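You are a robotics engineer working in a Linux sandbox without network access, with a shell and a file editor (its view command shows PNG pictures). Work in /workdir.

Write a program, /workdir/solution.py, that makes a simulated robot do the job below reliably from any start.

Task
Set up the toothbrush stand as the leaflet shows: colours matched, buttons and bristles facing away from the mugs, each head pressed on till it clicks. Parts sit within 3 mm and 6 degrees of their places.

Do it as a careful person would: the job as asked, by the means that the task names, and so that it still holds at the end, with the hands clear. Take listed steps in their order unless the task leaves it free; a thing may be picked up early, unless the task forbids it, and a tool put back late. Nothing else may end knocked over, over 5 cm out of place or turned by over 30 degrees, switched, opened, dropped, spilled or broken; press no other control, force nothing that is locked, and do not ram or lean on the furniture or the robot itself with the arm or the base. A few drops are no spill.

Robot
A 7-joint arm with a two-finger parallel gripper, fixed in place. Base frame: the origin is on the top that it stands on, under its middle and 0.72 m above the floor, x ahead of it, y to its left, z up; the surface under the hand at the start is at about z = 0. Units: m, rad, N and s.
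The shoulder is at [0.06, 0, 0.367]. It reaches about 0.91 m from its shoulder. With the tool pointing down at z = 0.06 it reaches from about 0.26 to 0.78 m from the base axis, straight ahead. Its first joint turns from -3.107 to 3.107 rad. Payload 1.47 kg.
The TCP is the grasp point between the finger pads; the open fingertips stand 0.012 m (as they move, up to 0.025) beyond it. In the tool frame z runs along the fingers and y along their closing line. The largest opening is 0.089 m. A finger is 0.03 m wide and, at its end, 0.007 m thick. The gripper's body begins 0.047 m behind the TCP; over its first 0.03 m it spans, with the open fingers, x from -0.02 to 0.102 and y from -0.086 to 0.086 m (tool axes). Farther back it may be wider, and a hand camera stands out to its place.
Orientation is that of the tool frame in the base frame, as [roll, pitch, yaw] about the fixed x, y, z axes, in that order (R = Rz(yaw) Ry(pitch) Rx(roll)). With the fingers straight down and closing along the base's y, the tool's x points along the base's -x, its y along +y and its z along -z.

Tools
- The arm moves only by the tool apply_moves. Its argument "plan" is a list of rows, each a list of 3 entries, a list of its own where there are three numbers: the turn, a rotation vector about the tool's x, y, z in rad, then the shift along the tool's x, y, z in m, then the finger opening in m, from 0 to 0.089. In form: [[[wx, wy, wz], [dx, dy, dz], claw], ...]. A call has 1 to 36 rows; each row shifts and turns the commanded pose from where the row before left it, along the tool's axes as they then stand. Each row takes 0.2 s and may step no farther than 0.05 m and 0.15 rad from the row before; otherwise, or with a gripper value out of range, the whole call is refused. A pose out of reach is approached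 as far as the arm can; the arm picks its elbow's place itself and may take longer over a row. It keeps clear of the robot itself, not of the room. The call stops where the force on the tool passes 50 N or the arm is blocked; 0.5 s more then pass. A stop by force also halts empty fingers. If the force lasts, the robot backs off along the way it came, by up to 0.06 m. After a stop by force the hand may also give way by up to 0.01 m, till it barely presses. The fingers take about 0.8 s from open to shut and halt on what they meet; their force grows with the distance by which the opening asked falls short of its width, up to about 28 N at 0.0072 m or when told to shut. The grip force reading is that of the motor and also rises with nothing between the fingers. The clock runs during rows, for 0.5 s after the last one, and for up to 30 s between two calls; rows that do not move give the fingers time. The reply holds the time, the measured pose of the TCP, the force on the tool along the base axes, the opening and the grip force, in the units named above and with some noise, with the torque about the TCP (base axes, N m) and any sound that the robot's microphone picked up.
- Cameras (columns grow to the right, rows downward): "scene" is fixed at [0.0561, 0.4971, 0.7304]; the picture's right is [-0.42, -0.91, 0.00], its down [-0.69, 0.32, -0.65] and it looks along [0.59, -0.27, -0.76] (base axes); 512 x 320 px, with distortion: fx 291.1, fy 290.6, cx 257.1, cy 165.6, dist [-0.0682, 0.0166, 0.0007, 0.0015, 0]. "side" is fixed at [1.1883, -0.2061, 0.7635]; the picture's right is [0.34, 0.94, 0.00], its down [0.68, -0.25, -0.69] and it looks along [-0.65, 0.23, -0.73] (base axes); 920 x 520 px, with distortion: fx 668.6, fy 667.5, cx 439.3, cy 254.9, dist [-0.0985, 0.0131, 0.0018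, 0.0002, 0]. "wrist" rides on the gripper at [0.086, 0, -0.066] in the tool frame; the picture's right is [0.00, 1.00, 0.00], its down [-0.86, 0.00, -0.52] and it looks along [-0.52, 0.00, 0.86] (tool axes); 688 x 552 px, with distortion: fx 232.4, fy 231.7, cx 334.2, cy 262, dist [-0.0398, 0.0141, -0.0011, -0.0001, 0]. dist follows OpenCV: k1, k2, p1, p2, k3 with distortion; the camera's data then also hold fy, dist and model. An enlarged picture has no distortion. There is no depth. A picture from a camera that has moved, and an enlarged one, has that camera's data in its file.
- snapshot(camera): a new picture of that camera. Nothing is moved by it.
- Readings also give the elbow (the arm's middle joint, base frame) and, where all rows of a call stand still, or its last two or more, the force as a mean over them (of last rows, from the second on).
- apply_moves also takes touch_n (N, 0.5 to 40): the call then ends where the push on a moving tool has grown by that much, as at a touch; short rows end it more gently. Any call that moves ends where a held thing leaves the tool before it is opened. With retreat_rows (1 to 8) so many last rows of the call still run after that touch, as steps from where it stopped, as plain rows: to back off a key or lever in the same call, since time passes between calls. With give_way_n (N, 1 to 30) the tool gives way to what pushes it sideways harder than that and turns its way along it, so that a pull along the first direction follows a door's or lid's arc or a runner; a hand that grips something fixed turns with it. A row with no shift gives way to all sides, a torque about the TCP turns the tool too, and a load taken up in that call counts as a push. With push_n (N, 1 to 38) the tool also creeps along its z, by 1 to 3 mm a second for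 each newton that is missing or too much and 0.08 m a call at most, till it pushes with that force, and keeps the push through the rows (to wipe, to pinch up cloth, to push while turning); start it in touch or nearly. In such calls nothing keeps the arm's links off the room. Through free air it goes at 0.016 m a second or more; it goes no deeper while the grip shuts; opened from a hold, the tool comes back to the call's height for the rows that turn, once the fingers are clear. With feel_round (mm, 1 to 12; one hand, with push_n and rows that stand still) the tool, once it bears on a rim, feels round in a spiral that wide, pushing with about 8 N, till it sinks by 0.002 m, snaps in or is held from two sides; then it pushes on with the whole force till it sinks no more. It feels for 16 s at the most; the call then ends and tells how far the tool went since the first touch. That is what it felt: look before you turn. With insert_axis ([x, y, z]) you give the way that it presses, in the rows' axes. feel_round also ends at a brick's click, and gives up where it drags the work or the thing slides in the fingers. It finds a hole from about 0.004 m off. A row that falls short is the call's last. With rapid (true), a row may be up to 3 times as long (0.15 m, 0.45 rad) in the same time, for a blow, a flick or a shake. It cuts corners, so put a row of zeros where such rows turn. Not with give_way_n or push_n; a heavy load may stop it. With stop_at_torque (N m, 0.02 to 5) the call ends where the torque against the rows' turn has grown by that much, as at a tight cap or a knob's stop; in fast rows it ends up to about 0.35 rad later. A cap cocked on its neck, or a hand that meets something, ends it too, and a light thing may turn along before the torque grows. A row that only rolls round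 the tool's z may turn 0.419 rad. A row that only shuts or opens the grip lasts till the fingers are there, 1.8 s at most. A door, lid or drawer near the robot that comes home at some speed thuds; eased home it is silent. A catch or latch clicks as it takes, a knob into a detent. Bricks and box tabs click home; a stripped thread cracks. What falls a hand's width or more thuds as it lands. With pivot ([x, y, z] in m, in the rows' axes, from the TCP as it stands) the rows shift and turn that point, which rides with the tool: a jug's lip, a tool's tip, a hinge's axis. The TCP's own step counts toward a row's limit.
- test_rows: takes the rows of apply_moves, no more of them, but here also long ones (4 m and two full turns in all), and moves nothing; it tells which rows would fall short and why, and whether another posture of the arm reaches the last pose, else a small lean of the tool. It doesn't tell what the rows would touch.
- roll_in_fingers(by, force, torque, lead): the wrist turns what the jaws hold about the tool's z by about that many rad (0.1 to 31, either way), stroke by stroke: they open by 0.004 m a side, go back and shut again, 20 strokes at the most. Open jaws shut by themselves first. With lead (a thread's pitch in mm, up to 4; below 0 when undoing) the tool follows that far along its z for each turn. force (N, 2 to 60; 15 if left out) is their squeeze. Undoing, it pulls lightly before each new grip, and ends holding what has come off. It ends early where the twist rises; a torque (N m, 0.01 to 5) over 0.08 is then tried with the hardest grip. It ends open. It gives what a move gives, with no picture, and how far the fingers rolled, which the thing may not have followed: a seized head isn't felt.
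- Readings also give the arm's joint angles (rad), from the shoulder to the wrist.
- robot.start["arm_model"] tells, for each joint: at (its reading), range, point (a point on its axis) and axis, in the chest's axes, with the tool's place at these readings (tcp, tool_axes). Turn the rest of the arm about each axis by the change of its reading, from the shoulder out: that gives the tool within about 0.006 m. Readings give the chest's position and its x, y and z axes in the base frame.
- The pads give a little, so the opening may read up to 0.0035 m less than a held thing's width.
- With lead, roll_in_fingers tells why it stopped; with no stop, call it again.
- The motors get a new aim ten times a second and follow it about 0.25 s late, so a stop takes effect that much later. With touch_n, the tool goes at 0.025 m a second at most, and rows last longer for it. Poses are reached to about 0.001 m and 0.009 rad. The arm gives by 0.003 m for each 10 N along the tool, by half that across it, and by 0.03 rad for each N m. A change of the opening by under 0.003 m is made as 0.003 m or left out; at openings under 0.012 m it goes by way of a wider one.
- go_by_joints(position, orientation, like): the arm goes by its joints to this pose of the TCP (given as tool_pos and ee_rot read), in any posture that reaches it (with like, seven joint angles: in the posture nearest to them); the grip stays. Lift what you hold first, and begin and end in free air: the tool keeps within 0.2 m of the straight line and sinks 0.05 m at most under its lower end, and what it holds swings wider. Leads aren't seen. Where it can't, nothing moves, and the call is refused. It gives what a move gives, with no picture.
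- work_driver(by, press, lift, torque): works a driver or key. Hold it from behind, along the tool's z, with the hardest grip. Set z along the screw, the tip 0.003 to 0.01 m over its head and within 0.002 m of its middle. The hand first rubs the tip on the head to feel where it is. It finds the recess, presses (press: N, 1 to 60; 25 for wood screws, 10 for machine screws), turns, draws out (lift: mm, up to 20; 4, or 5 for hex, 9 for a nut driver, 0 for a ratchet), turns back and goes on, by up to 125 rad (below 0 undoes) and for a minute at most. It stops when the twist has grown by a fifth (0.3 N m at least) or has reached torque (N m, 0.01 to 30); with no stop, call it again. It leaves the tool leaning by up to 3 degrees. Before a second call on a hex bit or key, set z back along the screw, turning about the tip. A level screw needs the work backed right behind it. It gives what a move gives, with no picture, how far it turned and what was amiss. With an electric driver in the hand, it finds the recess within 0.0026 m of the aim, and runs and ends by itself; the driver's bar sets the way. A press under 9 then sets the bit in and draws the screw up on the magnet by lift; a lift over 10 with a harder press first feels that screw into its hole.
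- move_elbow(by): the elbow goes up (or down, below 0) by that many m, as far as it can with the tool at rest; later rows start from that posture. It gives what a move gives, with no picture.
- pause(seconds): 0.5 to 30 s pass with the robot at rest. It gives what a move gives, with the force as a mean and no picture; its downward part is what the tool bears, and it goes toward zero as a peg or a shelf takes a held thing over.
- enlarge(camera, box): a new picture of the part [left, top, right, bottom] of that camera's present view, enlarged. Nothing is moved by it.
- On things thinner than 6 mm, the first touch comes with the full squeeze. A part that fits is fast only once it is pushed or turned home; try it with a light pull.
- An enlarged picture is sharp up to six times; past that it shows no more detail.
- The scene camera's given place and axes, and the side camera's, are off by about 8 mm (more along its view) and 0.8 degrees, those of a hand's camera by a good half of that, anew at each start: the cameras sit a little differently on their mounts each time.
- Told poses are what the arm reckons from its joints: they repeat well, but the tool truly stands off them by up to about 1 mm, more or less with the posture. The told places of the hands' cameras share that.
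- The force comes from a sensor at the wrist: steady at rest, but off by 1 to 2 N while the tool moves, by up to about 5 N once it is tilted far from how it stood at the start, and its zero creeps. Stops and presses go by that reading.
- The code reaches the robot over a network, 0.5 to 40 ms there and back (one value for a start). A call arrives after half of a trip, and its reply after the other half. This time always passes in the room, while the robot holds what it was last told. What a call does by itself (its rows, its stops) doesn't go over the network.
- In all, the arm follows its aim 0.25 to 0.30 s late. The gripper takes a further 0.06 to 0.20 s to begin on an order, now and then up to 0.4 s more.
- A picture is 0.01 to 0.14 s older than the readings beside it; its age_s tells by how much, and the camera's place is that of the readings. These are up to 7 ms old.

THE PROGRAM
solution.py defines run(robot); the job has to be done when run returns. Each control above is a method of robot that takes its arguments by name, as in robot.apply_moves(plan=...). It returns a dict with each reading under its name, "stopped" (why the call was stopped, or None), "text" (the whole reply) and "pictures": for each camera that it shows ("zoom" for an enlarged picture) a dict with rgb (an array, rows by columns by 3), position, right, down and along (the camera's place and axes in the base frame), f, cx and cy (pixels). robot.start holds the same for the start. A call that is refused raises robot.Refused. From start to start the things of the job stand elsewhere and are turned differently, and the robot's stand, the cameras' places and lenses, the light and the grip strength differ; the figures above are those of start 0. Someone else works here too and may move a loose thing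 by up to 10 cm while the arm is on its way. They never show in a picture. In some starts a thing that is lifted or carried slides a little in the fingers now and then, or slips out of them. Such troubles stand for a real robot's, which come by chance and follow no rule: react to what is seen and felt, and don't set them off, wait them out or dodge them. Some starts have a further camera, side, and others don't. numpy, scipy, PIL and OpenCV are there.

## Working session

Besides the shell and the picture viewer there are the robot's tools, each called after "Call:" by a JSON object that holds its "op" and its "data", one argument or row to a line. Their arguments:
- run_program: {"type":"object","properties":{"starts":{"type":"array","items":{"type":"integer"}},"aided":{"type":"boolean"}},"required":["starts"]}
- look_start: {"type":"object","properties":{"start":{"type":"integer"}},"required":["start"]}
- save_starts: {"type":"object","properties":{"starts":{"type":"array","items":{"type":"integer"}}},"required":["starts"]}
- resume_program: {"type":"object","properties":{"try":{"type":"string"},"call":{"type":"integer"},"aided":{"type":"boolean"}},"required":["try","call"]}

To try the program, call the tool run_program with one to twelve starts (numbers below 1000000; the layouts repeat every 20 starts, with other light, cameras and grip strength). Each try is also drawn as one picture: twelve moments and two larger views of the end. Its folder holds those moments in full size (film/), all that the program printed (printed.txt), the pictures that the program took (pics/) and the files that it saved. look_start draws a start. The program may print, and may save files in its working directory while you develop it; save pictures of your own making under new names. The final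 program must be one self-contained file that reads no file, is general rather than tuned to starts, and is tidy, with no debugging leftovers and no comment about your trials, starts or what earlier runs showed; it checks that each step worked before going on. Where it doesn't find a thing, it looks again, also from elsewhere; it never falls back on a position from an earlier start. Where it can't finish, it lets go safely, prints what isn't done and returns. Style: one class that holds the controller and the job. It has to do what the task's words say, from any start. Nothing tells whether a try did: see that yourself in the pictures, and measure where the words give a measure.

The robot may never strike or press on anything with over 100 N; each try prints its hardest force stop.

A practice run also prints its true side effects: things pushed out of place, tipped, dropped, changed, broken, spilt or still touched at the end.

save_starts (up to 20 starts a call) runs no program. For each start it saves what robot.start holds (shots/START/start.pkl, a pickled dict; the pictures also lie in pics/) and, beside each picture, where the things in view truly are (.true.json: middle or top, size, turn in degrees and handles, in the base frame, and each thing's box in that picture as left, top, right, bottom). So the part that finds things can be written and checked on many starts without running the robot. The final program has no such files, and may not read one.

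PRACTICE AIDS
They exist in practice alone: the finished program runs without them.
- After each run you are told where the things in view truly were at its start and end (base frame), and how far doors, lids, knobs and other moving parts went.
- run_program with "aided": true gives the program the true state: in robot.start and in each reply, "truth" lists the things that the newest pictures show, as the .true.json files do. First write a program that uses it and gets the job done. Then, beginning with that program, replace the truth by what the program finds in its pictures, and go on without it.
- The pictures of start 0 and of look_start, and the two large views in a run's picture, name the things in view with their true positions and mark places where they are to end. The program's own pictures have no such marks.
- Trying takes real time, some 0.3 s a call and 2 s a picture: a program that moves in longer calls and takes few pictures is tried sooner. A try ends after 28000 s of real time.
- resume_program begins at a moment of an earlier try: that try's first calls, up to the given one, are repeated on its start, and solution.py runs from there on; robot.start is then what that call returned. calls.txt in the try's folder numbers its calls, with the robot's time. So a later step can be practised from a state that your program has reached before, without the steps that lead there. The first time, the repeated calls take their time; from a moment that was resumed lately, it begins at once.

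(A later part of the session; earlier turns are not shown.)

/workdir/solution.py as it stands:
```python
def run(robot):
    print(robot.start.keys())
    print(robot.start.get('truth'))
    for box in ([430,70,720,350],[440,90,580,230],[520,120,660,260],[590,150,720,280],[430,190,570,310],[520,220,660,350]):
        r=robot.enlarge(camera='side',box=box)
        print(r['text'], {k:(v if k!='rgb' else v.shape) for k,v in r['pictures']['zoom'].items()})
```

Call:
{"op": "run_program", "data": {
  "starts": [15],
  "aided": true
}}

```text
start 15: the program ran to its end; ended at 0 s after 6 calls; force stops 0; side effects: none; picture: runs/003_start15/film.png
truly, at the start (base frame, m): blue tooth mug middle [0.649, -0.43, 0.044], turned 174.0 degrees; blue toothbrush handle middle [0.279, -0.032, 0.084], turned 140.0 degrees; blue marker ring middle [0.525, -0.044, 0.013], turned 55.0 degrees; pink tooth mug middle [0.587, -0.339, 0.044], turned 136.0 degrees; pink toothbrush handle middle [0.223, 0.025, 0.084], turned 152.0 degrees; pink marker ring middle [0.638, -0.104, 0.013], turned -104.0 degrees; green tooth mug middle [0.748, -0.096, 0.044], turned 129.0 degrees; green toothbrush handle middle [0.339, 0.028, 0.084], turned 149.0 degrees; green marker ring middle [0.654, -0.056, 0.013], turned 84.0 degrees; yellow tooth mug middle [0.654, -0.272, 0.044], turned 133.0 degrees; yellow toothbrush handle middle [0.283, 0.085, 0.084], turned 118.0 degrees; yellow marker ring middle [0.619, 0.006, 0.013], turned -138.0 degrees; stand-up toothpaste middle [0.574, 0.089, 0.068], turned 115.0 degrees; brush head middle [0.8, -0.245, 0.046], turned 156.0 degrees; brush head middle [0.758, -0.204, 0.046], turned 121.0 degrees; brush head middle [0.715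, -0.161, 0.046], turned 149.0 degrees
truly, at the end (base frame, m): blue tooth mug middle [0.649, -0.43, 0.044], turned 174.0 degrees; blue toothbrush handle middle [0.279, -0.032, 0.084], turned 140.0 degrees; blue marker ring middle [0.525, -0.044, 0.013], turned 55.0 degrees; pink tooth mug middle [0.587, -0.339, 0.044], turned 136.0 degrees; pink toothbrush handle middle [0.223, 0.025, 0.084], turned 152.0 degrees; pink marker ring middle [0.638, -0.104, 0.013], turned -104.0 degrees; green tooth mug middle [0.748, -0.096, 0.044], turned 129.0 degrees; green toothbrush handle middle [0.339, 0.028, 0.084], turned 149.0 degrees; green marker ring middle [0.654, -0.056, 0.013], turned 84.0 degrees; yellow tooth mug middle [0.654, -0.272, 0.044], turned 133.0 degrees; yellow toothbrush handle middle [0.283, 0.085, 0.084], turned 118.0 degrees; yellow marker ring middle [0.619, 0.006, 0.013], turned -138.0 degrees; stand-up toothpaste middle [0.574, 0.089, 0.068], turned 115.0 degrees; brush head middle [0.8, -0.245, 0.046], turned 156.0 degrees; brush head middle [0.758, -0.204, 0.046], turned 121.0 degrees; brush head middle [0.715, -0.161, 0.046], turned 149.0 degrees
.006, 0.013], 'size': [0.02, 0.019, 0.01], 'yaw': -138.0, 'tilt': 0, 'foot_top_z': [0.008, 0.018]}, {'name': 'stand-up toothpaste', 'centre': [0.574, 0.089, 0.068], 'size': [0.044, 0.03, 0.12], 'yaw': 115.0, 'tilt': 0, 'foot_top_z': [0.008, 0.128]}, {'name': 'brush head', 'centre': [0.8, -0.245, 0.046], 'size': [0.014, 0.018, 0.076], 'yaw': 156.0, 'tilt': 0, 'foot_top_z': [0.008, 0.084]}, {'name': 'brush head', 'centre': [0.758, -0.204, 0.046], 'size': [0.014, 0.018, 0.076], 'yaw': 121.0, 'tilt': 0, 'foot_top_z': [0.008, 0.084]}, {'name': 'brush head', 'centre': [0.715, -0.161, 0.046], 'size': [0.014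, 0.018, 0.076], 'yaw': 149.0, 'tilt': 0, 'foot_top_z': [0.008, 0.084]}]
1.80 times; it has an f, cx and cy of its own {'position': array([0.4891, 0.6266, 0.7174]), 'right': array([-0.9977, -0.0677,  0.    ]), 'down': array([-0.0394,  0.5803, -0.8134]), 'along': array([ 0.0551, -0.8116, -0.5817]), 'f': 1204.1, 'cx': 208.8, 'cy': 343.1, 'age_s': 0.035, 'rgb': (518, 920, 3)}
3.64 times; it has an f, cx and cy of its own {'position': array([0.4891, 0.6266, 0.7174]), 'right': array([-0.9977, -0.0677,  0.    ]), 'down': array([-0.0394,  0.5803, -0.8134]), 'along': array([ 0.0551, -0.8116, -0.5817]), 'f': 2432.8, 'cx': 199.7, 'cy': 608.2, 'age_s': 0.031, 'rgb': (518, 920, 3)}
3.63 times; it has an f, cx and cy of its own {'position': array([0.4891, 0.6266, 0.7174]), 'right': array([-0.9977, -0.0677,  0.    ]), 'down': array([-0.0394,  0.5803, -0.8134]), 'along': array([ 0.0551, -0.8116, -0.5817]), 'f': 2426.7, 'cx': -93.6, 'cy': 498.8, 'age_s': 0.038, 'rgb': (518, 920, 3)}
3.90 times; it has an f, cx and cy of its own {'position': array([0.4891, 0.6266, 0.7174]), 'right': array([-0.9977, -0.0677,  0.    ]), 'down': array([-0.0394,  0.5803, -0.8134]), 'along': array([ 0.0551, -0.8116, -0.5817]), 'f': 2604.4, 'cx': -393.1, 'cy': 418.8, 'age_s': 0.025, 'rgb': (518, 920, 3)}
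4.28 times; it has an f, cx and cy of its own {'position': array([0.4891, 0.6266, 0.7174]), 'right': array([-0.9977, -0.0677,  0.    ]), 'down': array([-0.0394,  0.5803, -0.8134]), 'along': array([ 0.0551, -0.8116, -0.5817]), 'f': 2864.9, 'cx': 198.4, 'cy': 280.3, 'age_s': 0.022, 'rgb': (518, 920, 3)}
3.93 times; it has an f, cx and cy of its own {'position': array([0.4891, 0.6266, 0.7174]), 'right': array([-0.9977, -0.0677,  0.    ]), 'down': array([-0.0394,  0.5803, -0.8134]), 'along': array([ 0.0551, -0.8116, -0.5817]), 'f': 2625.8, 'cx': -137.6, 'cy': 139.3, 'age_s': 0.029, 'rgb': (518, 920, 3)}
```

```bash
cd /workdir; ls -R runs/003_start15 | head -40; head -c 1500 runs/003_start15/printed.txt
```

```text
runs/003_start15:
calls.txt
film
film.png
pics
printed.txt
solution.py

runs/003_start15/film:
00_0s.png
01_0s.png
02_0s.png
03_0s.png
04_0s.png
05_0s.png
06_0s.png
07_0s.png
08_0s.png
09_0s.png
10_0s.png
11_0s.png

runs/003_start15/pics:
000_scene.json
000_scene.png
000_side.json
000_side.png
000_wrist.json
000_wrist.png
001_zoom.json
001_zoom.png
002_zoom.json
002_zoom.png
003_zoom.json
003_zoom.png
004_zoom.json
004_zoom.png
005_zoom.json
005_zoom.png
006_zoom.json
dict_keys(['stopped', 'text', 'clock', 'tool_pos', 'ee_rot', 'ft_force', 'moment', 'gripper_width', 'gripper_force', 'joint angles', 'elbow', 'chest position', 'chest axes', 'truth', 'pictures', 'arm_model'])
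[{'name': 'blue tooth mug', 'centre': [0.649, -0.43, 0.044], 'size': [0.057, 0.056, 0.072], 'yaw': 174.0, 'tilt': 0, 'foot_top_z': [0.008, 0.08]}, {'name': 'blue toothbrush handle', 'centre': [0.279, -0.032, 0.084], 'size': [0.027, 0.027, 0.151], 'yaw': 140.0, 'tilt': 0, 'foot_top_z': [0.008, 0.159]}, {'name': 'blue marker ring', 'centre': [0.525, -0.044, 0.013], 'size': [0.02, 0.019, 0.01], 'yaw': 55.0, 'tilt': 0, 'foot_top_z': [0.008, 0.018]}, {'name': 'pink tooth mug', 'centre': [0.587, -0.339, 0.044], 'size': [0.057, 0.056, 0.072], 'yaw': 136.0, 'tilt': 0, 'foot_top_z': [0.008, 0.08]}, {'name': 'pink toothbrush handle', 'centre': [0.223, 0.025, 0.084], 'size': [0.027, 0.027, 0.151], 'yaw': 152.0, 'tilt': 0, 'foot_top_z': [0.008, 0.159]}, {'name': 'pink marker ring', 'centre': [0.638, -0.104, 0.013], 'size': [0.02, 0.019, 0.01], 'yaw': -104.0, 'tilt': 0, 'foot_top_z': [0.008, 0.018]}, {'name': 'green tooth mug', 'centre': [0.748, -0.096, 0.044], 'size': [0.057, 0.056, 0.072], 'yaw': 129.0, 'tilt': 0, 'foot_top_z': [0.008, 0.08]}, {'name': 'green toothbrush handle', 'centre': [0.339, 0.028, 0.084], 'size': [0.027, 0.027, 0.151], 'yaw': 149.0, 'tilt': 0, 'foot_top_z': [0.008, 0.159]}, {'name': 'green marker ring', 'centre': [0.654, -0.056, 0.013], 'size': [0.02, 0.019, 
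```

View /workdir/runs/003_start15/pics/001_zoom.png

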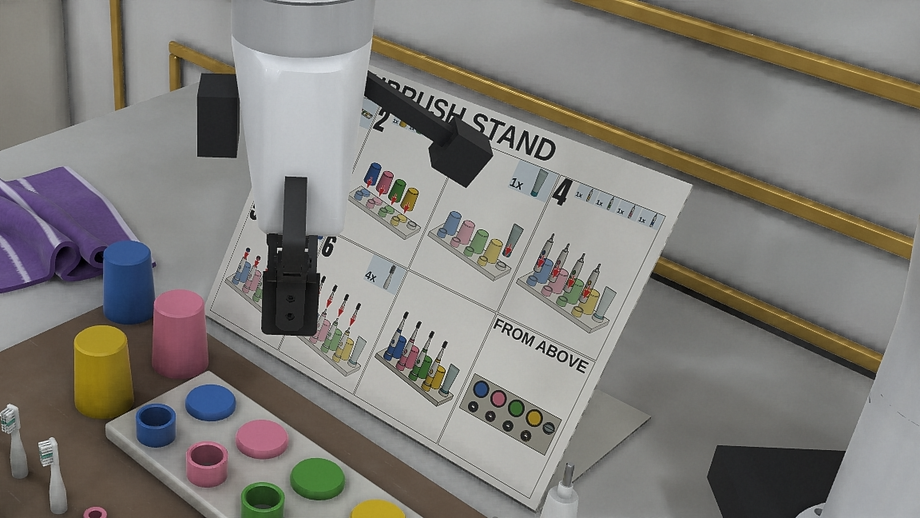

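View /workdir/runs/003_start15/film.png

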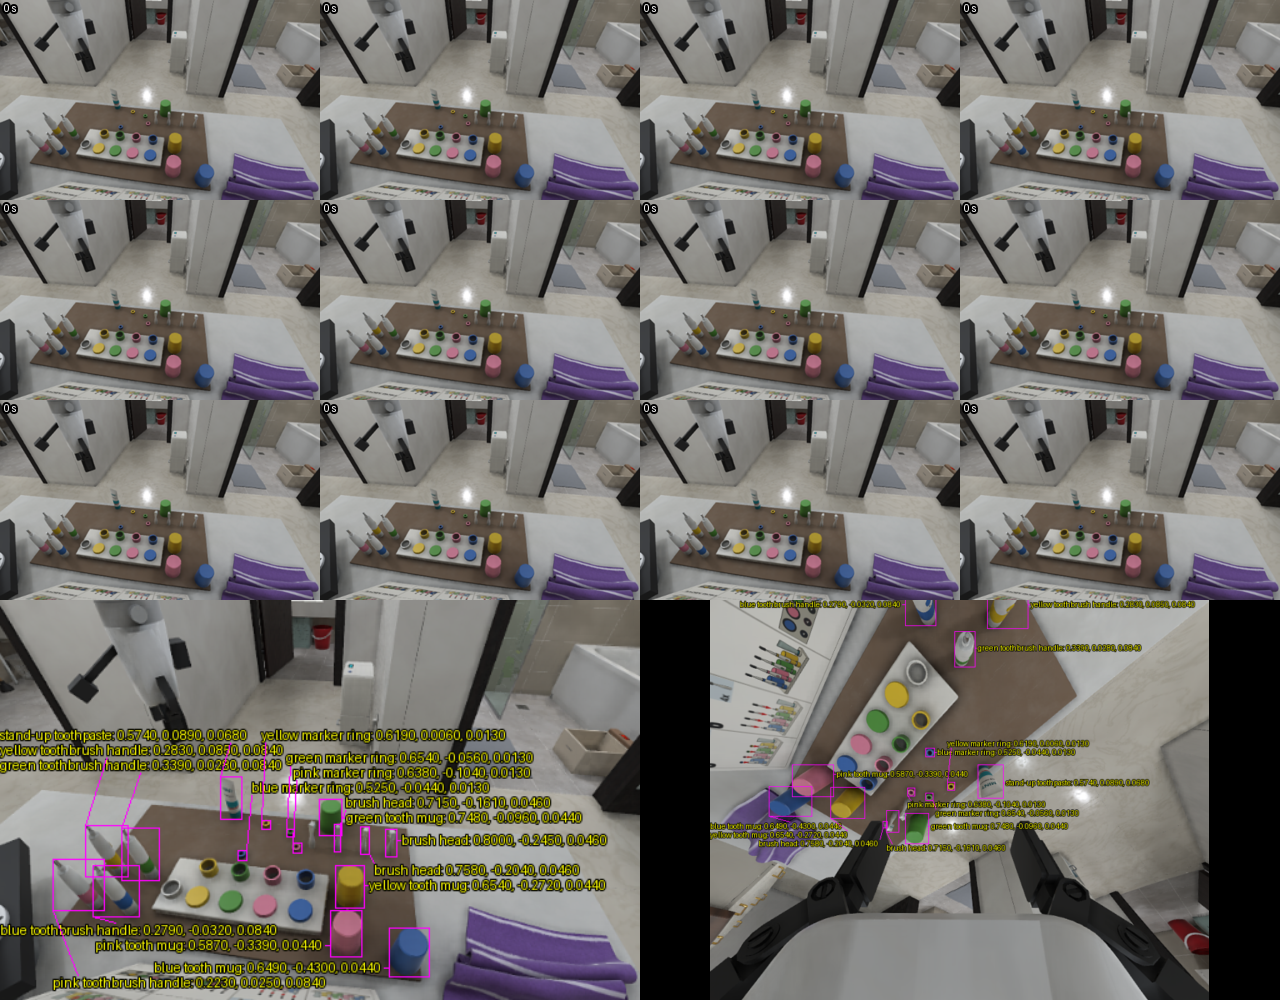

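```bash
cd /workdir; cat > lib0.py <<'E'
import numpy as np, cv2
from scipy.spatial.transform import Rotation as Rot
def down(yaw, lean=0.0):
    """tool pointing down; the camera looks toward heading yaw; lean>0 swings the fingers toward the heading"""
    c,s=np.cos(yaw),np.sin(yaw)
    R=np.array([[-c,-s,0],[-s,c,0],[0,0,-1.]])
    return R@Rot.from_rotvec([0,-lean,0]).as_matrix()
class Arm:
    def __init__(s,robot):
        s.r=robot; s.last=robot.start
        s.p=np.array(robot.start['tool_pos']); s.R=Rot.from_euler('xyz',robot.start['ee_rot']).as_matrix(); s.w=0.089
    def rows(s,p,R,w,step=0.04,turn=0.14,p0=None,R0=None):
        p0=s.p if p0 is None else p0; R0=s.R if R0 is None else R0
        rv=Rot.from_matrix(R0.T@R).as_rotvec()
        n=int(max(1,np.ceil(np.linalg.norm(p-p0)/step),np.ceil(np.linalg.norm(rv)/turn)))
        out=[];Rc=R0
        for i in range(n):
            out.append([list(map(float,rv/n)),list(map(float,Rc.T@(p-p0)/n)),float(w)])
            Rc=Rc@Rot.from_rotvec(rv/n).as_matrix()
        return out
    def go(s,p,R=None,w=None,step=0.04,still=0,**kw):
        p=np.array(p,float); R=s.R if R is None else R; w=s.w if w is None else w
        rows=s.rows(p,R,w,step)+[[[0,0,0],[0,0,0],float(w)]]*still
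        for i in range(0,len(rows),36):
            r=s.r.apply_moves(plan=rows[i:i+36],**kw); s.last=r
            if r['stopped']: break
        s.w=w
        if r['stopped']:
            s.p=np.array(r['tool_pos']); s.R=Rot.from_euler('xyz',r['ee_rot']).as_matrix()
        else: s.p=p; s.R=R
        return r
    def camto(s,c,R):
        return s.go(np.array(c)-R@np.array([0.086,0,-0.066]),R)
def proj(pic,P):
    d=np.asarray(P,float)-pic['position']; x=d@pic['right']/(d@pic['along']); y=d@pic['down']/(d@pic['along'])
    if 'dist' in pic:
        k1,k2,p1,p2,k3=pic['dist']; r2=x*x+y*y; g=1+k1*r2+k2*r2*r2
        x,y=x*g+2*p1*x*y+p2*(r2+2*x*x), y*g+p1*(r2+2*y*y)+2*p2*x*y
    return np.stack([pic['cx']+pic['f']*x,pic['cy']+pic.get('fy',pic['f'])*y],-1)
E
cat lib0.py > solution.py; cat >> solution.py <<'E'
def run(robot):
    a=Arm(robot)
    r=a.go([0.5,-0.05,0.33]); print(r['text'], r['pictures'].keys())
    R=down(np.radians(-135),0.35)
    r=a.go([0.46,-0.08,0.30],down(np.radians(-70),0.2)); print(r['text'])
    r=a.go([0.45,-0.09,0.22],R); print(r['text'])
    r=robot.snapshot(camera='wrist'); print(r['text'])
    for box in ([130,60,540,390],[150,100,350,260],[330,100,530,260],[150,220,350,380],[330,220,530,380]):
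        r=robot.enlarge(camera='wrist',box=box); print(r['text'])
E
```

```text
(no output)
```

Call:
{"op": "run_program", "data": {
  "starts": [0]
}}

```text
start 0: the program ran to its end; ended at 7 s after 9 calls; force stops 0; side effects: none; picture: runs/004_start0/film.png
truly, at the start (base frame, m): blue tooth mug middle [0.651, -0.332, 0.044], turned 136.0 degrees; blue toothbrush handle middle [0.279, 0.039, 0.084], turned 140.0 degrees; blue marker ring middle [0.605, -0.025, 0.013], turned 52.0 degrees; pink tooth mug middle [0.587, -0.268, 0.044], turned 136.0 degrees; pink toothbrush handle middle [0.223, 0.096, 0.084], turned 152.0 degrees; pink marker ring middle [0.751, -0.205, 0.013], turned 86.0 degrees; green tooth mug middle [0.718, -0.283, 0.044], turned 10.0 degrees; green toothbrush handle middle [0.339, 0.099, 0.084], turned 149.0 degrees; green marker ring middle [0.57, 0.013, 0.013], turned -138.0 degrees; yellow tooth mug middle [0.654, -0.201, 0.044], turned 133.0 degrees; yellow toothbrush handle middle [0.283, 0.156, 0.084], turned 118.0 degrees; yellow marker ring middle [0.595, 0.113, 0.013], turned -14.0 degrees; stand-up toothpaste middle [0.563, 0.171, 0.068], turned -18.0 degrees; brush head middle [0.8, -0.175, 0.046], turned 156.0 degrees; brush head middle [0.758, -0.133, 0.046], turned 121.0 degrees; brush head middle [0.715, -0.09, 0.046], turned 149.0 degrees
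truly, at the end (base frame, m): blue tooth mug middle [0.651, -0.332, 0.044], turned 136.0 degrees; blue toothbrush handle middle [0.279, 0.039, 0.084], turned 140.0 degrees; blue marker ring middle [0.605, -0.025, 0.013], turned 52.0 degrees; pink tooth mug middle [0.587, -0.268, 0.044], turned 136.0 degrees; pink toothbrush handle middle [0.223, 0.096, 0.084], turned 152.0 degrees; pink marker ring middle [0.751, -0.205, 0.013], turned 86.0 degrees; green tooth mug middle [0.718, -0.283, 0.044], turned 10.0 degrees; green toothbrush handle middle [0.339, 0.099, 0.084], turned 149.0 degrees; green marker ring middle [0.57, 0.013, 0.013], turned -138.0 degrees; yellow tooth mug middle [0.654, -0.201, 0.044], turned 133.0 degrees; yellow toothbrush handle middle [0.283, 0.156, 0.084], turned 118.0 degrees; yellow marker ring middle [0.595, 0.113, 0.013], turned -14.0 degrees; stand-up toothpaste middle [0.563, 0.171, 0.068], turned -18.0 degrees; brush head middle [0.8, -0.175, 0.046], turned 156.0 degrees; brush head middle [0.758, -0.133, 0.046], turned 121.0 degrees; brush head middle [0.715, -0.09, 0.046], turned 149.0 degrees
clock: 1.2
tool_pos: [0.4996, -0.0498, 0.3299]
ee_rot: [-3.14, 0.0, 3.141]
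ft_force: [0.3, 0.2, 0.0]
moment: [-0.01, 0.05, 0.0]
gripper_width: 0.0888
gripper_force: 0.1
joint angles: [0.272, -0.096, -0.372, 2.133, -0.042, 1.098, 3.061]
elbow: [0.085, -0.013, 0.663]
joints allow a turn about the tool's z of: [0.0, -6.109]
chest position: [-0.0003, 0.0002, 0.3669]
chest axes: [[1.0, 0.0, 0.0], [0.0, 1.0, 0.0], [0.0, 0.0, 1.0]] dict_keys([])
clock: 5.6
tool_pos: [0.4632, -0.0783, 0.3037]
ee_rot: [-3.126, 0.176, 2.067]
ft_force: [-0.2, 0.1, 0.2]
moment: [0.0, -0.01, 0.0]
gripper_width: 0.0888
gripper_force: 0.0
joint angles: [-2.204, -2.019, 0.819, 2.244, 1.501, 2.244, 3.058]
elbow: [0.257, 0.2021, 0.2718]
out of reach, approached as far as the arm can: row 9 (row 9: joint 2, 7 at its end (1 is at the shoulder); short by 0.006 m and 0.14 rad)
joints allow a turn about the tool's z of: [0.0, -6.109]
chest position: [-0.0003, 0.0002, 0.3669]
chest axes: [[1.0, 0.0, 0.0], [0.0, 1.0, 0.0], [0.0, 0.0, 1.0]]
clock: 6.3
tool_pos: [0.4628, -0.0794, 0.3036]
ee_rot: [-3.126, 0.174, 2.058]
ft_force: [0.1, 0.0, 0.0]
moment: [0.01, 0.03, -0.01]
gripper_width: 0.0888
gripper_force: 0.1
joint angles: [-2.206, -2.016, 0.82, 2.243, 1.497, 2.244, 3.063]
elbow: [0.2569, 0.202, 0.273]
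out of reach, approached as far as the arm can: row 1 (row 1: joint 2, 7 at its end (1 is at the shoulder); short by 0.009 m and 0.122 rad)
joints allow a turn about the tool's z of: [0.0, -6.109]
chest position: [-0.0003, 0.0002, 0.3669]
chest axes: [[1.0, 0.0, 0.0], [0.0, 1.0, 0.0], [0.0, 0.0, 1.0]]
taken
1.61 times; it has an f, cx and cy of its own
3.33 times; it has an f, cx and cy of its own
3.32 times; it has an f, cx and cy of its own
3.33 times; it has an f, cx and cy of its own
3.32 times; it has an f, cx and cy of its own
```

```bash
cd /workdir; ls runs/004_start0/pics; cat runs/004_start0/calls.txt | cut -c1-300; python3 - <<'E'
import pickle
for s in range(20):
    d=pickle.load(open(f'/workdir/shots/{s}/start.pkl','rb'))
    print(s,d['tool_pos'],d['ee_rot'],d['joint angles'],d['elbow'],d['chest position'],[ (c,p['rgb'].shape,p['f']) for c,p in d['pictures'].items()], d['pictures']['scene']['position'])
E
```

```text
000_scene.json
000_scene.png
000_side.json
000_side.png
000_wrist.json
000_wrist.png
005_wrist.json
005_wrist.png
006_zoom.json
006_zoom.png
007_zoom.json
007_zoom.png
008_zoom.json
008_zoom.png
009_zoom.json
009_zoom.png
010_zoom.json
010_zoom.png
1 1.2 s apply_moves
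2 5.6 s apply_moves
3 6.3 s apply_moves
4 6.4 s snapshot
5 6.4 s enlarge
6 6.5 s enlarge
7 6.5 s enlarge
8 6.5 s enlarge
9 6.6 s enlarge
0 [0.5272, -0.0861, 0.2545] [-3.14, 0.0, 3.141] [0.229, 0.113, -0.421, 2.136, 0.058, 0.904, 2.916] [0.1431, -0.003, 0.6531] [-0.0003, 0.0002, 0.3669] [('scene', (320, 512, 3), 291.1), ('wrist', (552, 688, 3), 232.4), ('side', (520, 920, 3), 668.6)] [0.0561 0.4971 0.7304]
1 [0.4385, 0.0547, 0.3203] [-3.141, 0.0, -3.142] [1.464, -0.745, -1.094, 2.306, -0.675, 1.306, -2.429] [0.087, -0.185, 0.5991] [-0.0001, 0.0, 0.3669] [('scene', (320, 512, 3), 241.4), ('wrist', (552, 688, 3), 232.4), ('side', (520, 920, 3), 601.7)] [ 0.4005 -0.4944  0.7306]
2 [-0.0021, -0.3697, 0.3516] [-3.141, 0.0, -3.14] [-1.847, -0.337, 0.098, 2.307, 0.035, 1.169, 1.372] [0.0781, 0.0441, 0.661] [-0.0, 0.0001, 0.3669] [('scene', (320, 512, 3), 234.0), ('wrist', (552, 688, 3), 232.4), ('side', (520, 920, 3), 584.9)] [ 0.2205 -0.644   0.5708]
3 [0.3994, -0.286, 0.299] [3.14, 0.0, 3.138] [-0.742, -0.052, 0.042, 2.183, 0.003, 1.011, 2.442] [0.089, -0.0232, 0.662] [-0.0001, -0.0, 0.367] [('scene', (320, 512, 3), 252.7), ('wrist', (552, 688, 3), 232.4), ('side', (520, 920, 3), 656.9)] [ 0.0561 -0.6482  0.5711]
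4 [0.4628, -0.0095, 0.2753] [3.14, 0.0, 3.141] [1.389, -0.649, -1.271, 2.325, -0.686, 1.141, -2.625] [0.0801, -0.1709, 0.61] [-0.0, 0.0002, 0.367] [('scene', (320, 512, 3), 283.9), ('wrist', (552, 688, 3), 232.4), ('side', (520, 920, 3), 660.5)] [0.2207 0.4932 0.5706]
5 [0.4564, -0.0773, 0.2653] [-3.141, 0.0, -3.14] [-1.754, -0.956, 1.314, 2.3, 0.948, 1.339, 2.218] [0.1519, 0.2191, 0.5469] [0.0, 0.0, 0.367] [('scene', (320, 512, 3), 241.3), ('wrist', (552, 688, 3), 232.4), ('side', (520, 920, 3), 597.8)] [0.0573 0.6473 0.7314]
6 [0.4496, 0.1089, 0.323] [3.142, 0.0, -3.14] [1.625, -0.628, -1.154, 2.238, -0.602, 1.253, -2.375] [0.1161, -0.1521, 0.617] [-0.0, -0.0001, 0.3669] [('scene', (320, 512, 3), 240.9), ('wrist', (552, 688, 3), 232.4), ('side', (520, 920, 3), 609.3)] [0.0542 0.6413 0.5752]
7 [0.4774, 0.2388, 0.2544] [-3.141, 0.002, 3.14] [0.098, 0.133, 0.435, 2.115, -0.072, 0.908, -2.567] [0.1429, 0.03, 0.651] [0.0, -0.0, 0.3671] [('scene', (320, 512, 3), 283.8), ('wrist', (552, 688, 3), 232.4), ('side', (520, 920, 3), 575.4)] [ 0.4017 -0.4928  0.572 ]
8 [0.3856, 0.1314, 0.2876] [3.142, 0.0, -3.142] [1.255, -0.52, -0.805, 2.498, -0.422, 1.063, -2.407] [0.061, -0.12, 0.639] [-0.0, 0.0, 0.3668] [('scene', (320, 512, 3), 258.7), ('wrist', (552, 688, 3), 232.4), ('side', (520, 920, 3), 642.4)] [0.3995 0.6417 0.5721]
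9 [0.4619, -0.0157, 0.2584] [3.141, 0.0, -3.14] [1.428, -0.707, -1.328, 2.342, -0.766, 1.14, -2.59] [0.085, -0.1862, 0.5981] [-0.0, -0.0, 0.3669] [('scene', (320, 512, 3), 243.0), ('wrist', (552, 688, 3), 232.4), ('side', (520, 920, 3), 581.8)] [0.058  0.6441 0.5759]
10 [0.0234, -0.4027, 0.3304] [3.141, 0.0, -3.142] [-1.766, -0.22, 0.099, 2.262, 0.024, 1.096, 1.461] [0.068, 0.0111, 0.664] [-0.0002, -0.0001, 0.3669] [('scene', (320, 512, 3), 224.8), ('wrist', (552, 688, 3), 232.4), ('side', (520, 920, 3), 641.5)] [ 0.3973 -0.4986  0.7294]
11 [0.3757, -0.339, 0.3546] [-3.142, 0.0, -3.14] [-0.845, -0.038, 0.023, 2.005, 0.002, 1.175, 2.318] [0.0881, -0.03, 0.662] [-0.0001, 0.0, 0.367] [('scene', (320, 512, 3), 262.4), ('wrist', (552, 688, 3), 232.4), ('side', (520, 920, 3), 564.2)] [0.2226 0.4932 0.7309]
12 [0.4983, -0.1915, 0.2525] [-3.141, 0.0, 3.14] [-0.283, 0.117, -0.133, 2.126, 0.019, 0.899, 2.716] [0.1409, -0.031, 0.6521] [0.0, -0.0001, 0.367] [('scene', (320, 512, 3), 231.9), ('wrist', (552, 688, 3), 232.4), ('side', (520, 920, 3), 520.3)] [0.4047 0.6438 0.5724]
13 [0.2321, -0.4595, 0.2904] [-3.142, 0.0, -3.141] [-1.18, 0.106, -0.035, 2.023, 0.005, 1.012, 1.925] [0.09, -0.0771, 0.6528] [-0.0001, -0.0001, 0.367] [('scene', (320, 512, 3), 288.1), ('wrist', (552, 688, 3), 232.4), ('side', (520, 920, 3), 594.1)] [0.055  0.4937 0.7327]
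14 [0.3982, 0.2525, 0.35] [-3.141, 0.003, -3.138] [0.682, -0.173, -0.037, 2.161, -0.01, 1.152, -2.494] [0.062, -0.0012, 0.6652] [-0.0, 0.0001, 0.367] [('scene', (320, 512, 3), 226.1), ('wrist', (552, 688, 3), 232.4), ('side', (520, 920, 3), 653.3)] [0.4051 0.4954 0.5716]
15 [0.4838, 0.0106, 0.3377] [3.141, 0.0, -3.14] [1.543, -0.733, -1.227, 2.131, -0.7, 1.365, -2.552] [0.1049, -0.1839, 0.597] [0.0001, 0.0001, 0.3671] [('scene', (320, 512, 3), 242.0), ('wrist', (552, 688, 3), 232.4), ('side', (520, 920, 3), 668.6)] [ 0.4046 -0.4939  0.5723]
16 [0.3174, -0.1895, 0.2823] [-3.14, 0.001, 3.142] [-0.902, -0.487, 0.253, 2.62, 0.14, 0.995, 2.389] [0.013, 0.0799, 0.6499] [-0.0001, -0.0, 0.3671] [('scene', (320, 512, 3), 228.6), ('wrist', (552, 688, 3), 232.4), ('side', (520, 920, 3), 599.8)] [0.4004 0.6395 0.7324]
17 [0.5027, -0.1787, 0.2672] [3.142, -0.002, -3.138] [-0.288, 0.093, -0.098, 2.11, 0.01, 0.941, 2.747] [0.1341, -0.027, 0.6539] [-0.0001, 0.0001, 0.367] [('scene', (320, 512, 3), 232.8), ('wrist', (552, 688, 3), 232.4), ('side', (520, 920, 3), 534.9)] [0.0578 0.4958 0.5737]
18 [0.4613, -0.0325, 0.2822] [-3.14, 0.0, -3.141] [1.328, -0.656, -1.253, 2.314, -0.684, 1.164, -2.681] [0.069, -0.1731, 0.609] [0.0, 0.0, 0.3671] [('scene', (320, 512, 3), 294.5), ('wrist', (552, 688, 3), 232.4), ('side', (520, 920, 3), 562.7)] [0.4023 0.4947 0.7307]
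19 [0.2667, -0.2607, 0.3188] [-3.141, 0.0, -3.14] [-1.007, -0.463, 0.096, 2.505, 0.049, 1.098, 2.197] [0.0189, 0.0739, 0.6528] [-0.0, -0.0, 0.3672] [('scene', (320, 512, 3), 254.1), ('wrist', (552, 688, 3), 232.4), ('side', (520, 920, 3), 628.1)] [0.0506 0.4919 0.5716]
```

View /workdir/runs/004_start0/film.png

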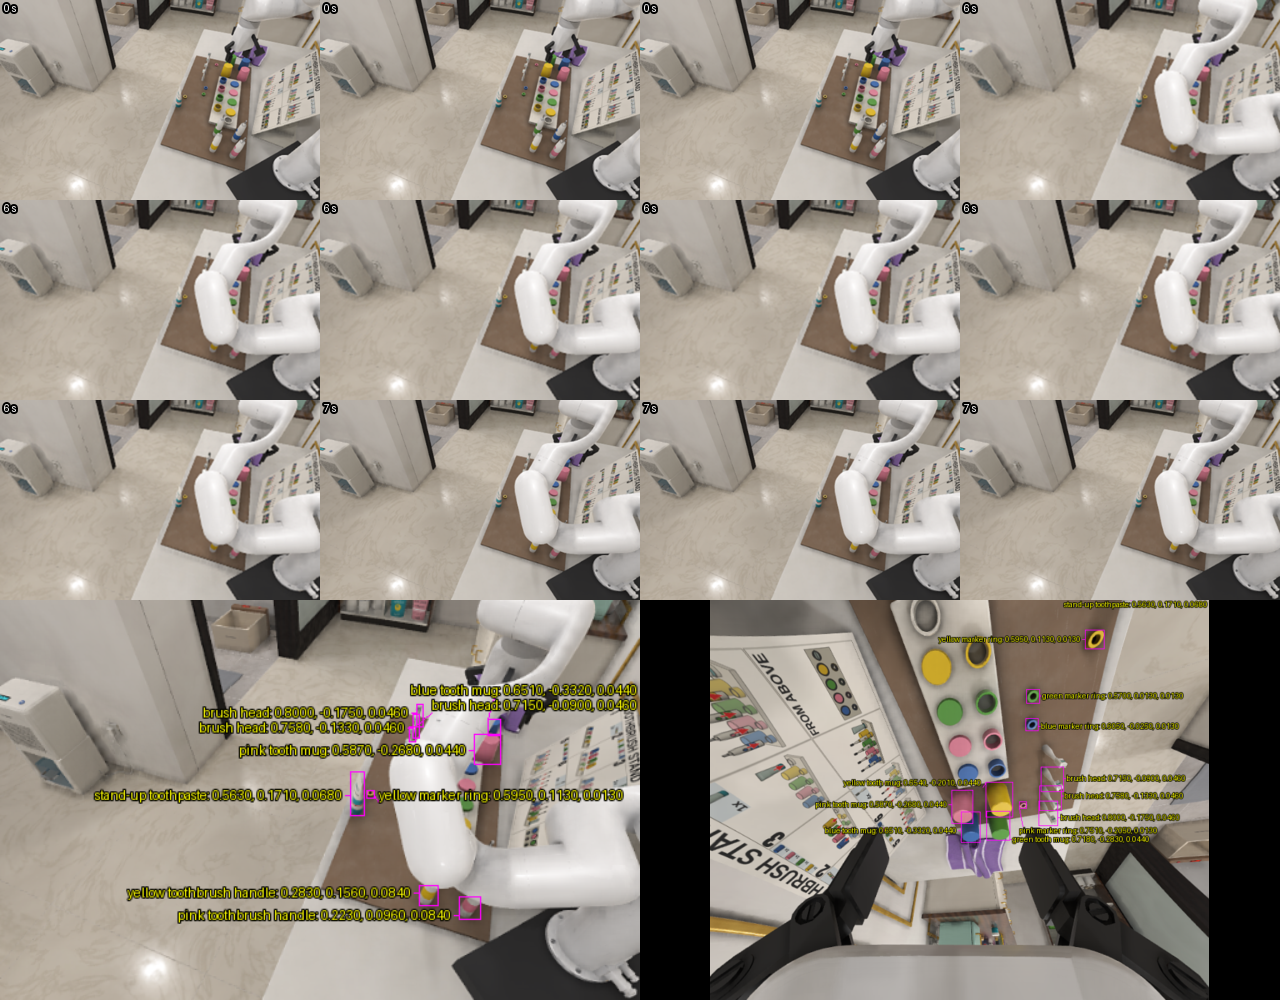

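```bash
cd /workdir; cat >> lib0.py <<'E'
class Kin:
    def __init__(s,start):
        m=start['arm_model']; s.q0=np.array(m['at']); s.lim=np.array(m['range'])
        C=np.array(start['chest axes']).T; o=np.array(start['chest position'])
        s.pt=np.array(m['point'])@C.T+o; s.ax=np.array(m['axis'])@C.T; s.ax/=np.linalg.norm(s.ax,axis=1)[:,None]
        s.tcp=C@np.array(m['tcp'])+o; s.R=Rot.from_matrix(C@np.array(m['tool_axes']).T).as_matrix()
    def fk(s,q):
        R=np.eye(3);t=np.zeros(3);P=[];A=[]
        for i in range(7):
            P.append(R@s.pt[i]+t);A.append(R@s.ax[i])
            Ri=Rot.from_rotvec(s.ax[i]*(q[i]-s.q0[i])).as_matrix()
            t=t+R@(s.pt[i]-Ri@s.pt[i]);R=R@Ri
        return R@s.tcp+t,R@s.R,np.array(P),np.array(A)
    def ik(s,p,R,q=None):
        best=None
        for j7 in (-2,0,2):
            az=np.arctan2(p[1],p[0]-0.06)
            q=np.array([az,0.2,0,2.0,0,1.0,j7])
            for it in range(80):
                pp,RR,P,A=s.fk(q)
                e=np.r_[p-pp,0.3*Rot.from_matrix(R@RR.T).as_rotvec()]
                J=np.vstack([np.cross(A,pp-P).T,0.3*A.T]); J[:,2]=0
                dq=J.T@np.linalg.solve(J@J.T+1e-4*np.eye(6),e); dq*=min(1,0.4/max(1e-9,abs(dq).max()))
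                q=np.clip(q+dq,s.lim[:,0],s.lim[:,1])
                if np.linalg.norm(e)<1e-5:break
            if best is None or np.linalg.norm(e)<best[0]-1e-5: best=(np.linalg.norm(e),q)
        return best
E
python3 - <<'E'
import pickle,sys
sys.path.insert(0,'/workdir')
from lib0 import *
np.set_printoptions(precision=4,suppress=True,linewidth=150)
d=pickle.load(open('/workdir/shots/0/start.pkl','rb'))
k=Kin(d)
for x in k.fk(np.zeros(7)): print(x)
for s in (1,2,5):
    e=pickle.load(open(f'/workdir/shots/{s}/start.pkl','rb'))
    print(k.fk(np.array(e['joint angles']))[0],e['tool_pos'],k.fk(np.array(e['joint angles']))[2][3],e['elbow'])
for p in ([0.835,-0.14,0.07],[0.835,-0.14,0.15],[0.835,-0.14,0.25],[0.789,0.342,0.07],[0.442,-0.689,0.07],[0.187,0.06,0.12],[0.187,0.06,0.3],[0.225,0.01,0.12],[0.6,-0.1,0.3]):
    for lean in (0,0.3,-0.3):
        az=np.arctan2(p[1],p[0]-0.06)
        print(p,lean,k.ik(np.array(p),down(az+np.pi,-lean)))
E
```

```text
[-0.0412  0.0002  1.2494]
[[-1.      0.0004  0.0001]
 [-0.0004 -1.     -0.    ]
 [ 0.0001 -0.      1.    ]]
[[ 0.0597  0.0002  0.3669]
 [ 0.0597  0.0002  0.3669]
 [ 0.0597  0.0002  0.66  ]
 [ 0.1122  0.0002  0.66  ]
 [ 0.0347  0.0002  1.0025]
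 [ 0.0347  0.0002  1.0025]
 [-0.0412  0.0002  1.0996]]
[[ 0.      0.      1.    ]
 [-0.0004  1.      0.    ]
 [ 0.      0.      1.    ]
 [-0.0004  1.      0.0001]
 [ 0.0001 -0.0001  1.    ]
 [-0.0004  1.      0.0001]
 [ 0.0001 -0.      1.    ]]
[0.438  0.0547 0.3203] [0.4385, 0.0547, 0.3203] [ 0.0868 -0.1847  0.5987] [0.087, -0.185, 0.5991]
[-0.0023 -0.3697  0.3517] [-0.0021, -0.3697, 0.3516] [0.0776 0.0446 0.6608] [0.0781, 0.0441, 0.661]
[ 0.4566 -0.0766  0.2654] [0.4564, -0.0773, 0.2653] [0.1517 0.2188 0.5469] [0.1519, 0.2191, 0.5469]
[0.835, -0.14, 0.07] 0 (np.float64(0.05882142792055396), array([-0.1793,  1.65  ,  0.    ,  0.064 , -0.0001,  1.3891, -0.0003]))
[0.835, -0.14, 0.07] 0.3 (np.float64(4.232037606771685e-06), array([-0.1794,  1.4584,  0.    ,  0.5186,  0.    ,  0.8644, -0.0003]))
[0.835, -0.14, 0.07] -0.3 (np.float64(0.12371644839718936), array([-0.1793,  1.4317,  0.    ,  0.4236, -0.0001,  1.4706, -0.0002]))
[0.835, -0.14, 0.15] 0 (np.float64(0.054553589377128314), array([-0.1793,  1.5575,  0.    ,  0.0297, -0.0001,  1.4925, -0.0003]))
[0.835, -0.14, 0.15] 0.3 (np.float64(2.676101968705734e-06), array([-0.1794,  1.2447,  0.    ,  0.6847,  0.    ,  0.9121, -0.0003]))
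[0.835, -0.14, 0.15] -0.3 (np.float64(0.12510036326984336), array([-0.1793,  1.1644,  0.    ,  0.7276, -0.0001,  1.4738, -0.0002]))
[0.835, -0.14, 0.25] 0 (np.float64(0.06464621345164633), array([-0.1793,  1.0225,  0.    ,  0.7587, -0.0001,  1.2998, -0.0003]))
[0.835, -0.14, 0.25] 0.3 (np.float64(0.0005236244040566997), array([-0.1794,  1.2446,  0.    ,  0.3997,  0.    ,  1.1961, -0.0003]))
[0.835, -0.14, 0.25] -0.3 (np.float64(0.13636069843117857), array([-0.1793,  1.0403,  0.    ,  0.7201, -0.0001,  1.6046, -0.0002]))
[0.789, 0.342, 0.07] 0 (np.float64(0.07749767993187753), array([ 0.4378,  1.4592,  0.    ,  0.4196, -0.0001,  1.1953, -0.0005]))
[0.789, 0.342, 0.07] 0.3 (np.float64(0.02077247638532243), array([ 0.4378,  1.4492,  0.    ,  0.5307,  0.0001,  0.8578, -0.0006]))
[0.789, 0.342, 0.07] -0.3 (np.float64(0.13577964458341465), array([ 0.4379,  1.4357,  0.    ,  0.4173, -0.0002,  1.4404, -0.0004]))
[0.442, -0.689, 0.07] 0 (np.float64(0.059024905307906786), array([-1.0647,  1.6504,  0.    ,  0.0632, -0.0001,  1.389 ,  0.0001]))
[0.442, -0.689, 0.07] 0.3 (np.float64(8.612133034036393e-06), array([-1.0648,  1.4665,  0.    ,  0.5037, -0.0001,  0.8713,  0.0002]))
[0.442, -0.689, 0.07] -0.3 (np.float64(0.12390918302550914), array([-1.0648,  1.4317,  0.    ,  0.4235, -0.    ,  1.4702,  0.0001]))
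[0.187, 0.06, 0.12] 0 (np.float64(0.17769254718458513), array([ 0.4382, -2.0246,  0.    ,  3.1591,  0.0001,  1.7561, -0.0028]))
[0.187, 0.06, 0.12] 0.3 (np.float64(0.18195339724825074), array([ 0.4341, -2.0246,  0.    ,  3.1591,  0.0024,  2.0303, -0.0056]))
[0.187, 0.06, 0.12] -0.3 (np.float64(1.8356127951872726e-06), array([ 0.4388, -0.4327,  0.    ,  3.1333, -0.001 ,  0.7408, -0.0013]))
[0.187, 0.06, 0.3] 0 (np.float64(6.1398295030858706e-06), array([ 0.4381, -1.3864,  0.    ,  2.9655,  0.    ,  1.5624, -0.0028]))
[0.187, 0.06, 0.3] 0.3 (np.float64(4.363353735891041e-06), array([ 0.4348, -1.9331,  0.    ,  3.116 ,  0.0019,  1.6586, -0.0057]))
[0.187, 0.06, 0.3] -0.3 (np.float64(1.798831837011661e-06), array([ 0.4391, -0.9581,  0.    ,  2.8086, -0.0005,  1.591 , -0.0018]))
[0.225, 0.01, 0.12] 0 (np.float64(0.12135274572327213), array([ 0.0583, -0.8589,  0.    ,  3.1591,  0.    ,  0.6568, -0.0018]))
[0.225, 0.01, 0.12] 0.3 (np.float64(0.16569854080060772), array([ 0.0567, -2.0246,  0.    ,  3.1591,  0.0012,  1.8414, -0.0031]))
[0.225, 0.01, 0.12] -0.3 (np.float64(9.126330315415889e-07), array([ 0.0586, -0.3164,  0.    ,  3.0491, -0.0007,  0.7088, -0.0008]))
[0.6, -0.1, 0.3] 0 (np.float64(9.12974744636401e-06), array([-0.1839,  0.2864,  0.    ,  1.7552, -0.0001,  1.0999, -0.0003]))
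[0.6, -0.1, 0.3] 0.3 (np.float64(4.674872147954013e-07), array([-0.184 ,  0.1012,  0.    ,  2.1014,  0.0001,  0.6389, -0.0005]))
[0.6, -0.1, 0.3] -0.3 (np.float64(3.180432721426213e-07), array([-0.1838,  0.5591,  0.    ,  1.3174, -0.0002,  1.565 , -0.0003]))
```

```bash
cd /workdir; cat >> lib0.py <<'E'
def joints_to(a,k,p,R):
    e,q=k.ik(np.array(p),R); print('ik',e,q.round(2))
    r=a.r.go_by_joints(position=list(map(float,p)),orientation=list(map(float,Rot.from_matrix(R).as_euler('xyz'))),like=list(map(float,q)))
    a.p=np.array(p,float);a.R=R;a.last=r; print(r['text']); return r
def zoom_at(robot,pic,P,half):
    u,v=proj(pic,P); h,w=pic['rgb'].shape[:2]
    return robot.enlarge(camera='wrist',box=[int(max(0,u-half*1.25)),int(max(0,v-half)),int(min(w,u+half*1.25)),int(min(h,v+half))])
E
cat lib0.py > solution.py; cat >> solution.py <<'E'
def run(robot):
    a=Arm(robot); k=Kin(robot.start)
    r=a.go([0.52,-0.05,0.36])
    joints_to(a,k,[0.52,-0.05,0.36],down(np.radians(-135),0.0))
    R=down(np.radians(-135),0.15)
    r=a.go([0.46,-0.12,0.22],R); print(r['text'])
    r=robot.snapshot(camera='wrist'); print(r['text'])
    for box in ([130,60,540,390],[150,100,350,260],[330,100,530,260],[150,220,350,380],[330,220,530,380]):
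        r=robot.enlarge(camera='wrist',box=box); print(r['text'])
    # stand
    r=a.go([0.47,-0.07,0.12],down(np.radians(-135),0.0)); print(r['text'])
    pic=robot.snapshot(camera='wrist')['pictures']['wrist']
    zoom_at(robot,pic,[0.5,-0.05,0.02],70)
    # handles
    a.go([0.47,0.1,0.25]); r=a.go([0.36,0.15,0.2],down(np.radians(-150),0.0)); print(r['text'])
    pic=robot.snapshot(camera='wrist')['pictures']['wrist']
    zoom_at(robot,pic,[0.339,0.099,0.1],90)
    zoom_at(robot,pic,[0.339,0.099,0.14],46)
    # paste
    r=a.go([0.52,0.17,0.2],down(np.radians(120),0.0)); print(r['text'])
    pic=robot.snapshot(camera='wrist')['pictures']['wrist']
    zoom_at(robot,pic,[0.563,0.171,0.07],90)
    # ring
    r=a.go([0.6,-0.02,0.2],down(np.radians(180),0.0)); r=a.go([0.6,-0.02,0.06]); print(r['text'])
    pic=robot.snapshot(camera='wrist')['pictures']['wrist']
    zoom_at(robot,pic,[0.605,-0.025,0.013],46)
    a.go([0.6,-0.02,0.2])
    r=a.go([0.68,-0.09,0.13],down(np.radians(-135),0.0)); print(r['text'])
    pic=robot.snapshot(camera='wrist')['pictures']['wrist']
    zoom_at(robot,pic,[0.715,-0.09,0.05],60)
    zoom_at(robot,pic,[0.673,-0.048,0.05],60)
E
```

```text
(no output)
```

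Call:
{"op": "run_program", "data": {
  "starts": [0]
}}

```text
start 0: the program ran to its end; ended at 23 s after 29 calls; force stops 0; side effects: none; picture: runs/005_start0/film.png
truly, at the start (base frame, m): blue tooth mug middle [0.651, -0.332, 0.044], turned 136.0 degrees; blue toothbrush handle middle [0.279, 0.039, 0.084], turned 140.0 degrees; blue marker ring middle [0.605, -0.025, 0.013], turned 52.0 degrees; pink tooth mug middle [0.587, -0.268, 0.044], turned 136.0 degrees; pink toothbrush handle middle [0.223, 0.096, 0.084], turned 152.0 degrees; pink marker ring middle [0.751, -0.205, 0.013], turned 86.0 degrees; green tooth mug middle [0.718, -0.283, 0.044], turned 10.0 degrees; green toothbrush handle middle [0.339, 0.099, 0.084], turned 149.0 degrees; green marker ring middle [0.57, 0.013, 0.013], turned -138.0 degrees; yellow tooth mug middle [0.654, -0.201, 0.044], turned 133.0 degrees; yellow toothbrush handle middle [0.283, 0.156, 0.084], turned 118.0 degrees; yellow marker ring middle [0.595, 0.113, 0.013], turned -14.0 degrees; stand-up toothpaste middle [0.563, 0.171, 0.068], turned -18.0 degrees; brush head middle [0.8, -0.175, 0.046], turned 156.0 degrees; brush head middle [0.758, -0.133, 0.046], turned 121.0 degrees; brush head middle [0.715, -0.09, 0.046], turned 149.0 degrees
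truly, at the end (base frame, m): blue tooth mug middle [0.651, -0.332, 0.044], turned 136.0 degrees; blue toothbrush handle middle [0.279, 0.039, 0.084], turned 140.0 degrees; blue marker ring middle [0.605, -0.025, 0.013], turned 52.0 degrees; pink tooth mug middle [0.587, -0.268, 0.044], turned 136.0 degrees; pink toothbrush handle middle [0.223, 0.096, 0.084], turned 152.0 degrees; pink marker ring middle [0.751, -0.205, 0.013], turned 86.0 degrees; green tooth mug middle [0.718, -0.283, 0.044], turned 10.0 degrees; green toothbrush handle middle [0.339, 0.099, 0.084], turned 149.0 degrees; green marker ring middle [0.57, 0.013, 0.013], turned -138.0 degrees; yellow tooth mug middle [0.654, -0.201, 0.044], turned 133.0 degrees; yellow toothbrush handle middle [0.283, 0.156, 0.084], turned 118.0 degrees; yellow marker ring middle [0.595, 0.113, 0.013], turned -14.0 degrees; stand-up toothpaste middle [0.563, 0.171, 0.068], turned -18.0 degrees; brush head middle [0.8, -0.175, 0.046], turned 156.0 degrees; brush head middle [0.758, -0.133, 0.046], turned 121.0 degrees; brush head middle [0.715, -0.09, 0.046], turned 149.0 degrees
 [-0.0003, 0.0002, 0.3669]
chest axes: [[1.0, 0.0, 0.0], [0.0, 1.0, 0.0], [0.0, 0.0, 1.0]]
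taken
1.61 times; it has an f, cx and cy of its own
3.33 times; it has an f, cx and cy of its own
3.32 times; it has an f, cx and cy of its own
3.33 times; it has an f, cx and cy of its own
3.32 times; it has an f, cx and cy of its own
clock: 9.3
tool_pos: [0.4704, -0.0703, 0.1203]
ee_rot: [3.14, 0.002, 0.783]
ft_force: [-0.5, 0.0, 0.0]
moment: [0.02, -0.05, 0.0]
gripper_width: 0.0888
gripper_force: 0.0
joint angles: [-0.052, 0.236, -0.112, 2.449, 0.052, 0.461, -0.99]
elbow: [0.179, -0.012, 0.64]
joints allow a turn about the tool's z of: [4.712, -2.793]
chest position: [-0.0003, 0.0002, 0.3669]
chest axes: [[1.0, 0.0, 0.0], [0.0, 1.0, 0.0], [0.0, 0.0, 1.0]]
clock: 12.7
tool_pos: [0.3596, 0.1493, 0.1997]
ee_rot: [3.136, 0.002, 0.525]
ft_force: [-0.3, -0.1, -0.1]
moment: [0.03, -0.04, 0.01]
gripper_width: 0.0888
gripper_force: 0.2
joint angles: [0.269, -0.237, 0.202, 2.693, 0.066, 0.682, -0.11]
elbow: [0.039, 0.0051, 0.6641]
joints allow a turn about the tool's z of: [3.491, -3.142]
chest position: [-0.0003, 0.0002, 0.3669]
chest axes: [[1.0, 0.0, 0.0], [0.0, 1.0, 0.0], [0.0, 0.0, 1.0]]
clock: 15.8
tool_pos: [0.5196, 0.1698, 0.1998]
ee_rot: [3.14, 0.002, -1.047]
ft_force: [0.0, 0.0, 0.1]
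moment: [0.01, 0.0, 0.0]
gripper_width: 0.0888
gripper_force: 0.1
joint angles: [0.206, 0.243, 0.15, 2.133, -0.049, 0.771, 1.436]
elbow: [0.1768, 0.0319, 0.639]
joints allow a turn about the tool's z of: [1.745, -5.061]
chest position: [-0.0003, 0.0002, 0.3669]
chest axes: [[1.0, 0.0, 0.0], [0.0, 1.0, 0.0], [0.0, 0.0, 1.0]]
clock: 19.4
tool_pos: [0.6004, -0.0197, 0.0599]
ee_rot: [3.141, -0.002, -0.002]
ft_force: [-0.1, -0.2, 0.2]
moment: [0.03, -0.02, 0.0]
gripper_width: 0.0888
gripper_force: 0.0
joint angles: [-0.14, 0.679, 0.105, 1.934, -0.129, 0.534, 0.054]
elbow: [0.2829, -0.0259, 0.5619]
joints allow a turn about the tool's z of: [3.665, -3.665]
chest position: [-0.0003, 0.0002, 0.3669]
chest axes: [[1.0, 0.0, 0.0], [0.0, 1.0, 0.0], [0.0, 0.0, 1.0]]
clock: 22.6
tool_pos: [0.6806, -0.09, 0.1301]
ee_rot: [3.142, 0.004, 0.785]
ft_force: [-0.1, 0.5, 0.4]
moment: [-0.05, -0.01, -0.01]
gripper_width: 0.0888
gripper_force: 0.0
joint angles: [-0.318, 0.782, 0.225, 1.51, -0.209, 0.876, -0.806]
elbow: [0.2939, -0.0649, 0.5391]
joints allow a turn about the tool's z of: [4.363, -2.618]
chest position: [-0.0003, 0.0002, 0.3669]
chest axes: [[1.0, 0.0, 0.0], [0.0, 1.0, 0.0], [0.0, 0.0, 1.0]]
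```

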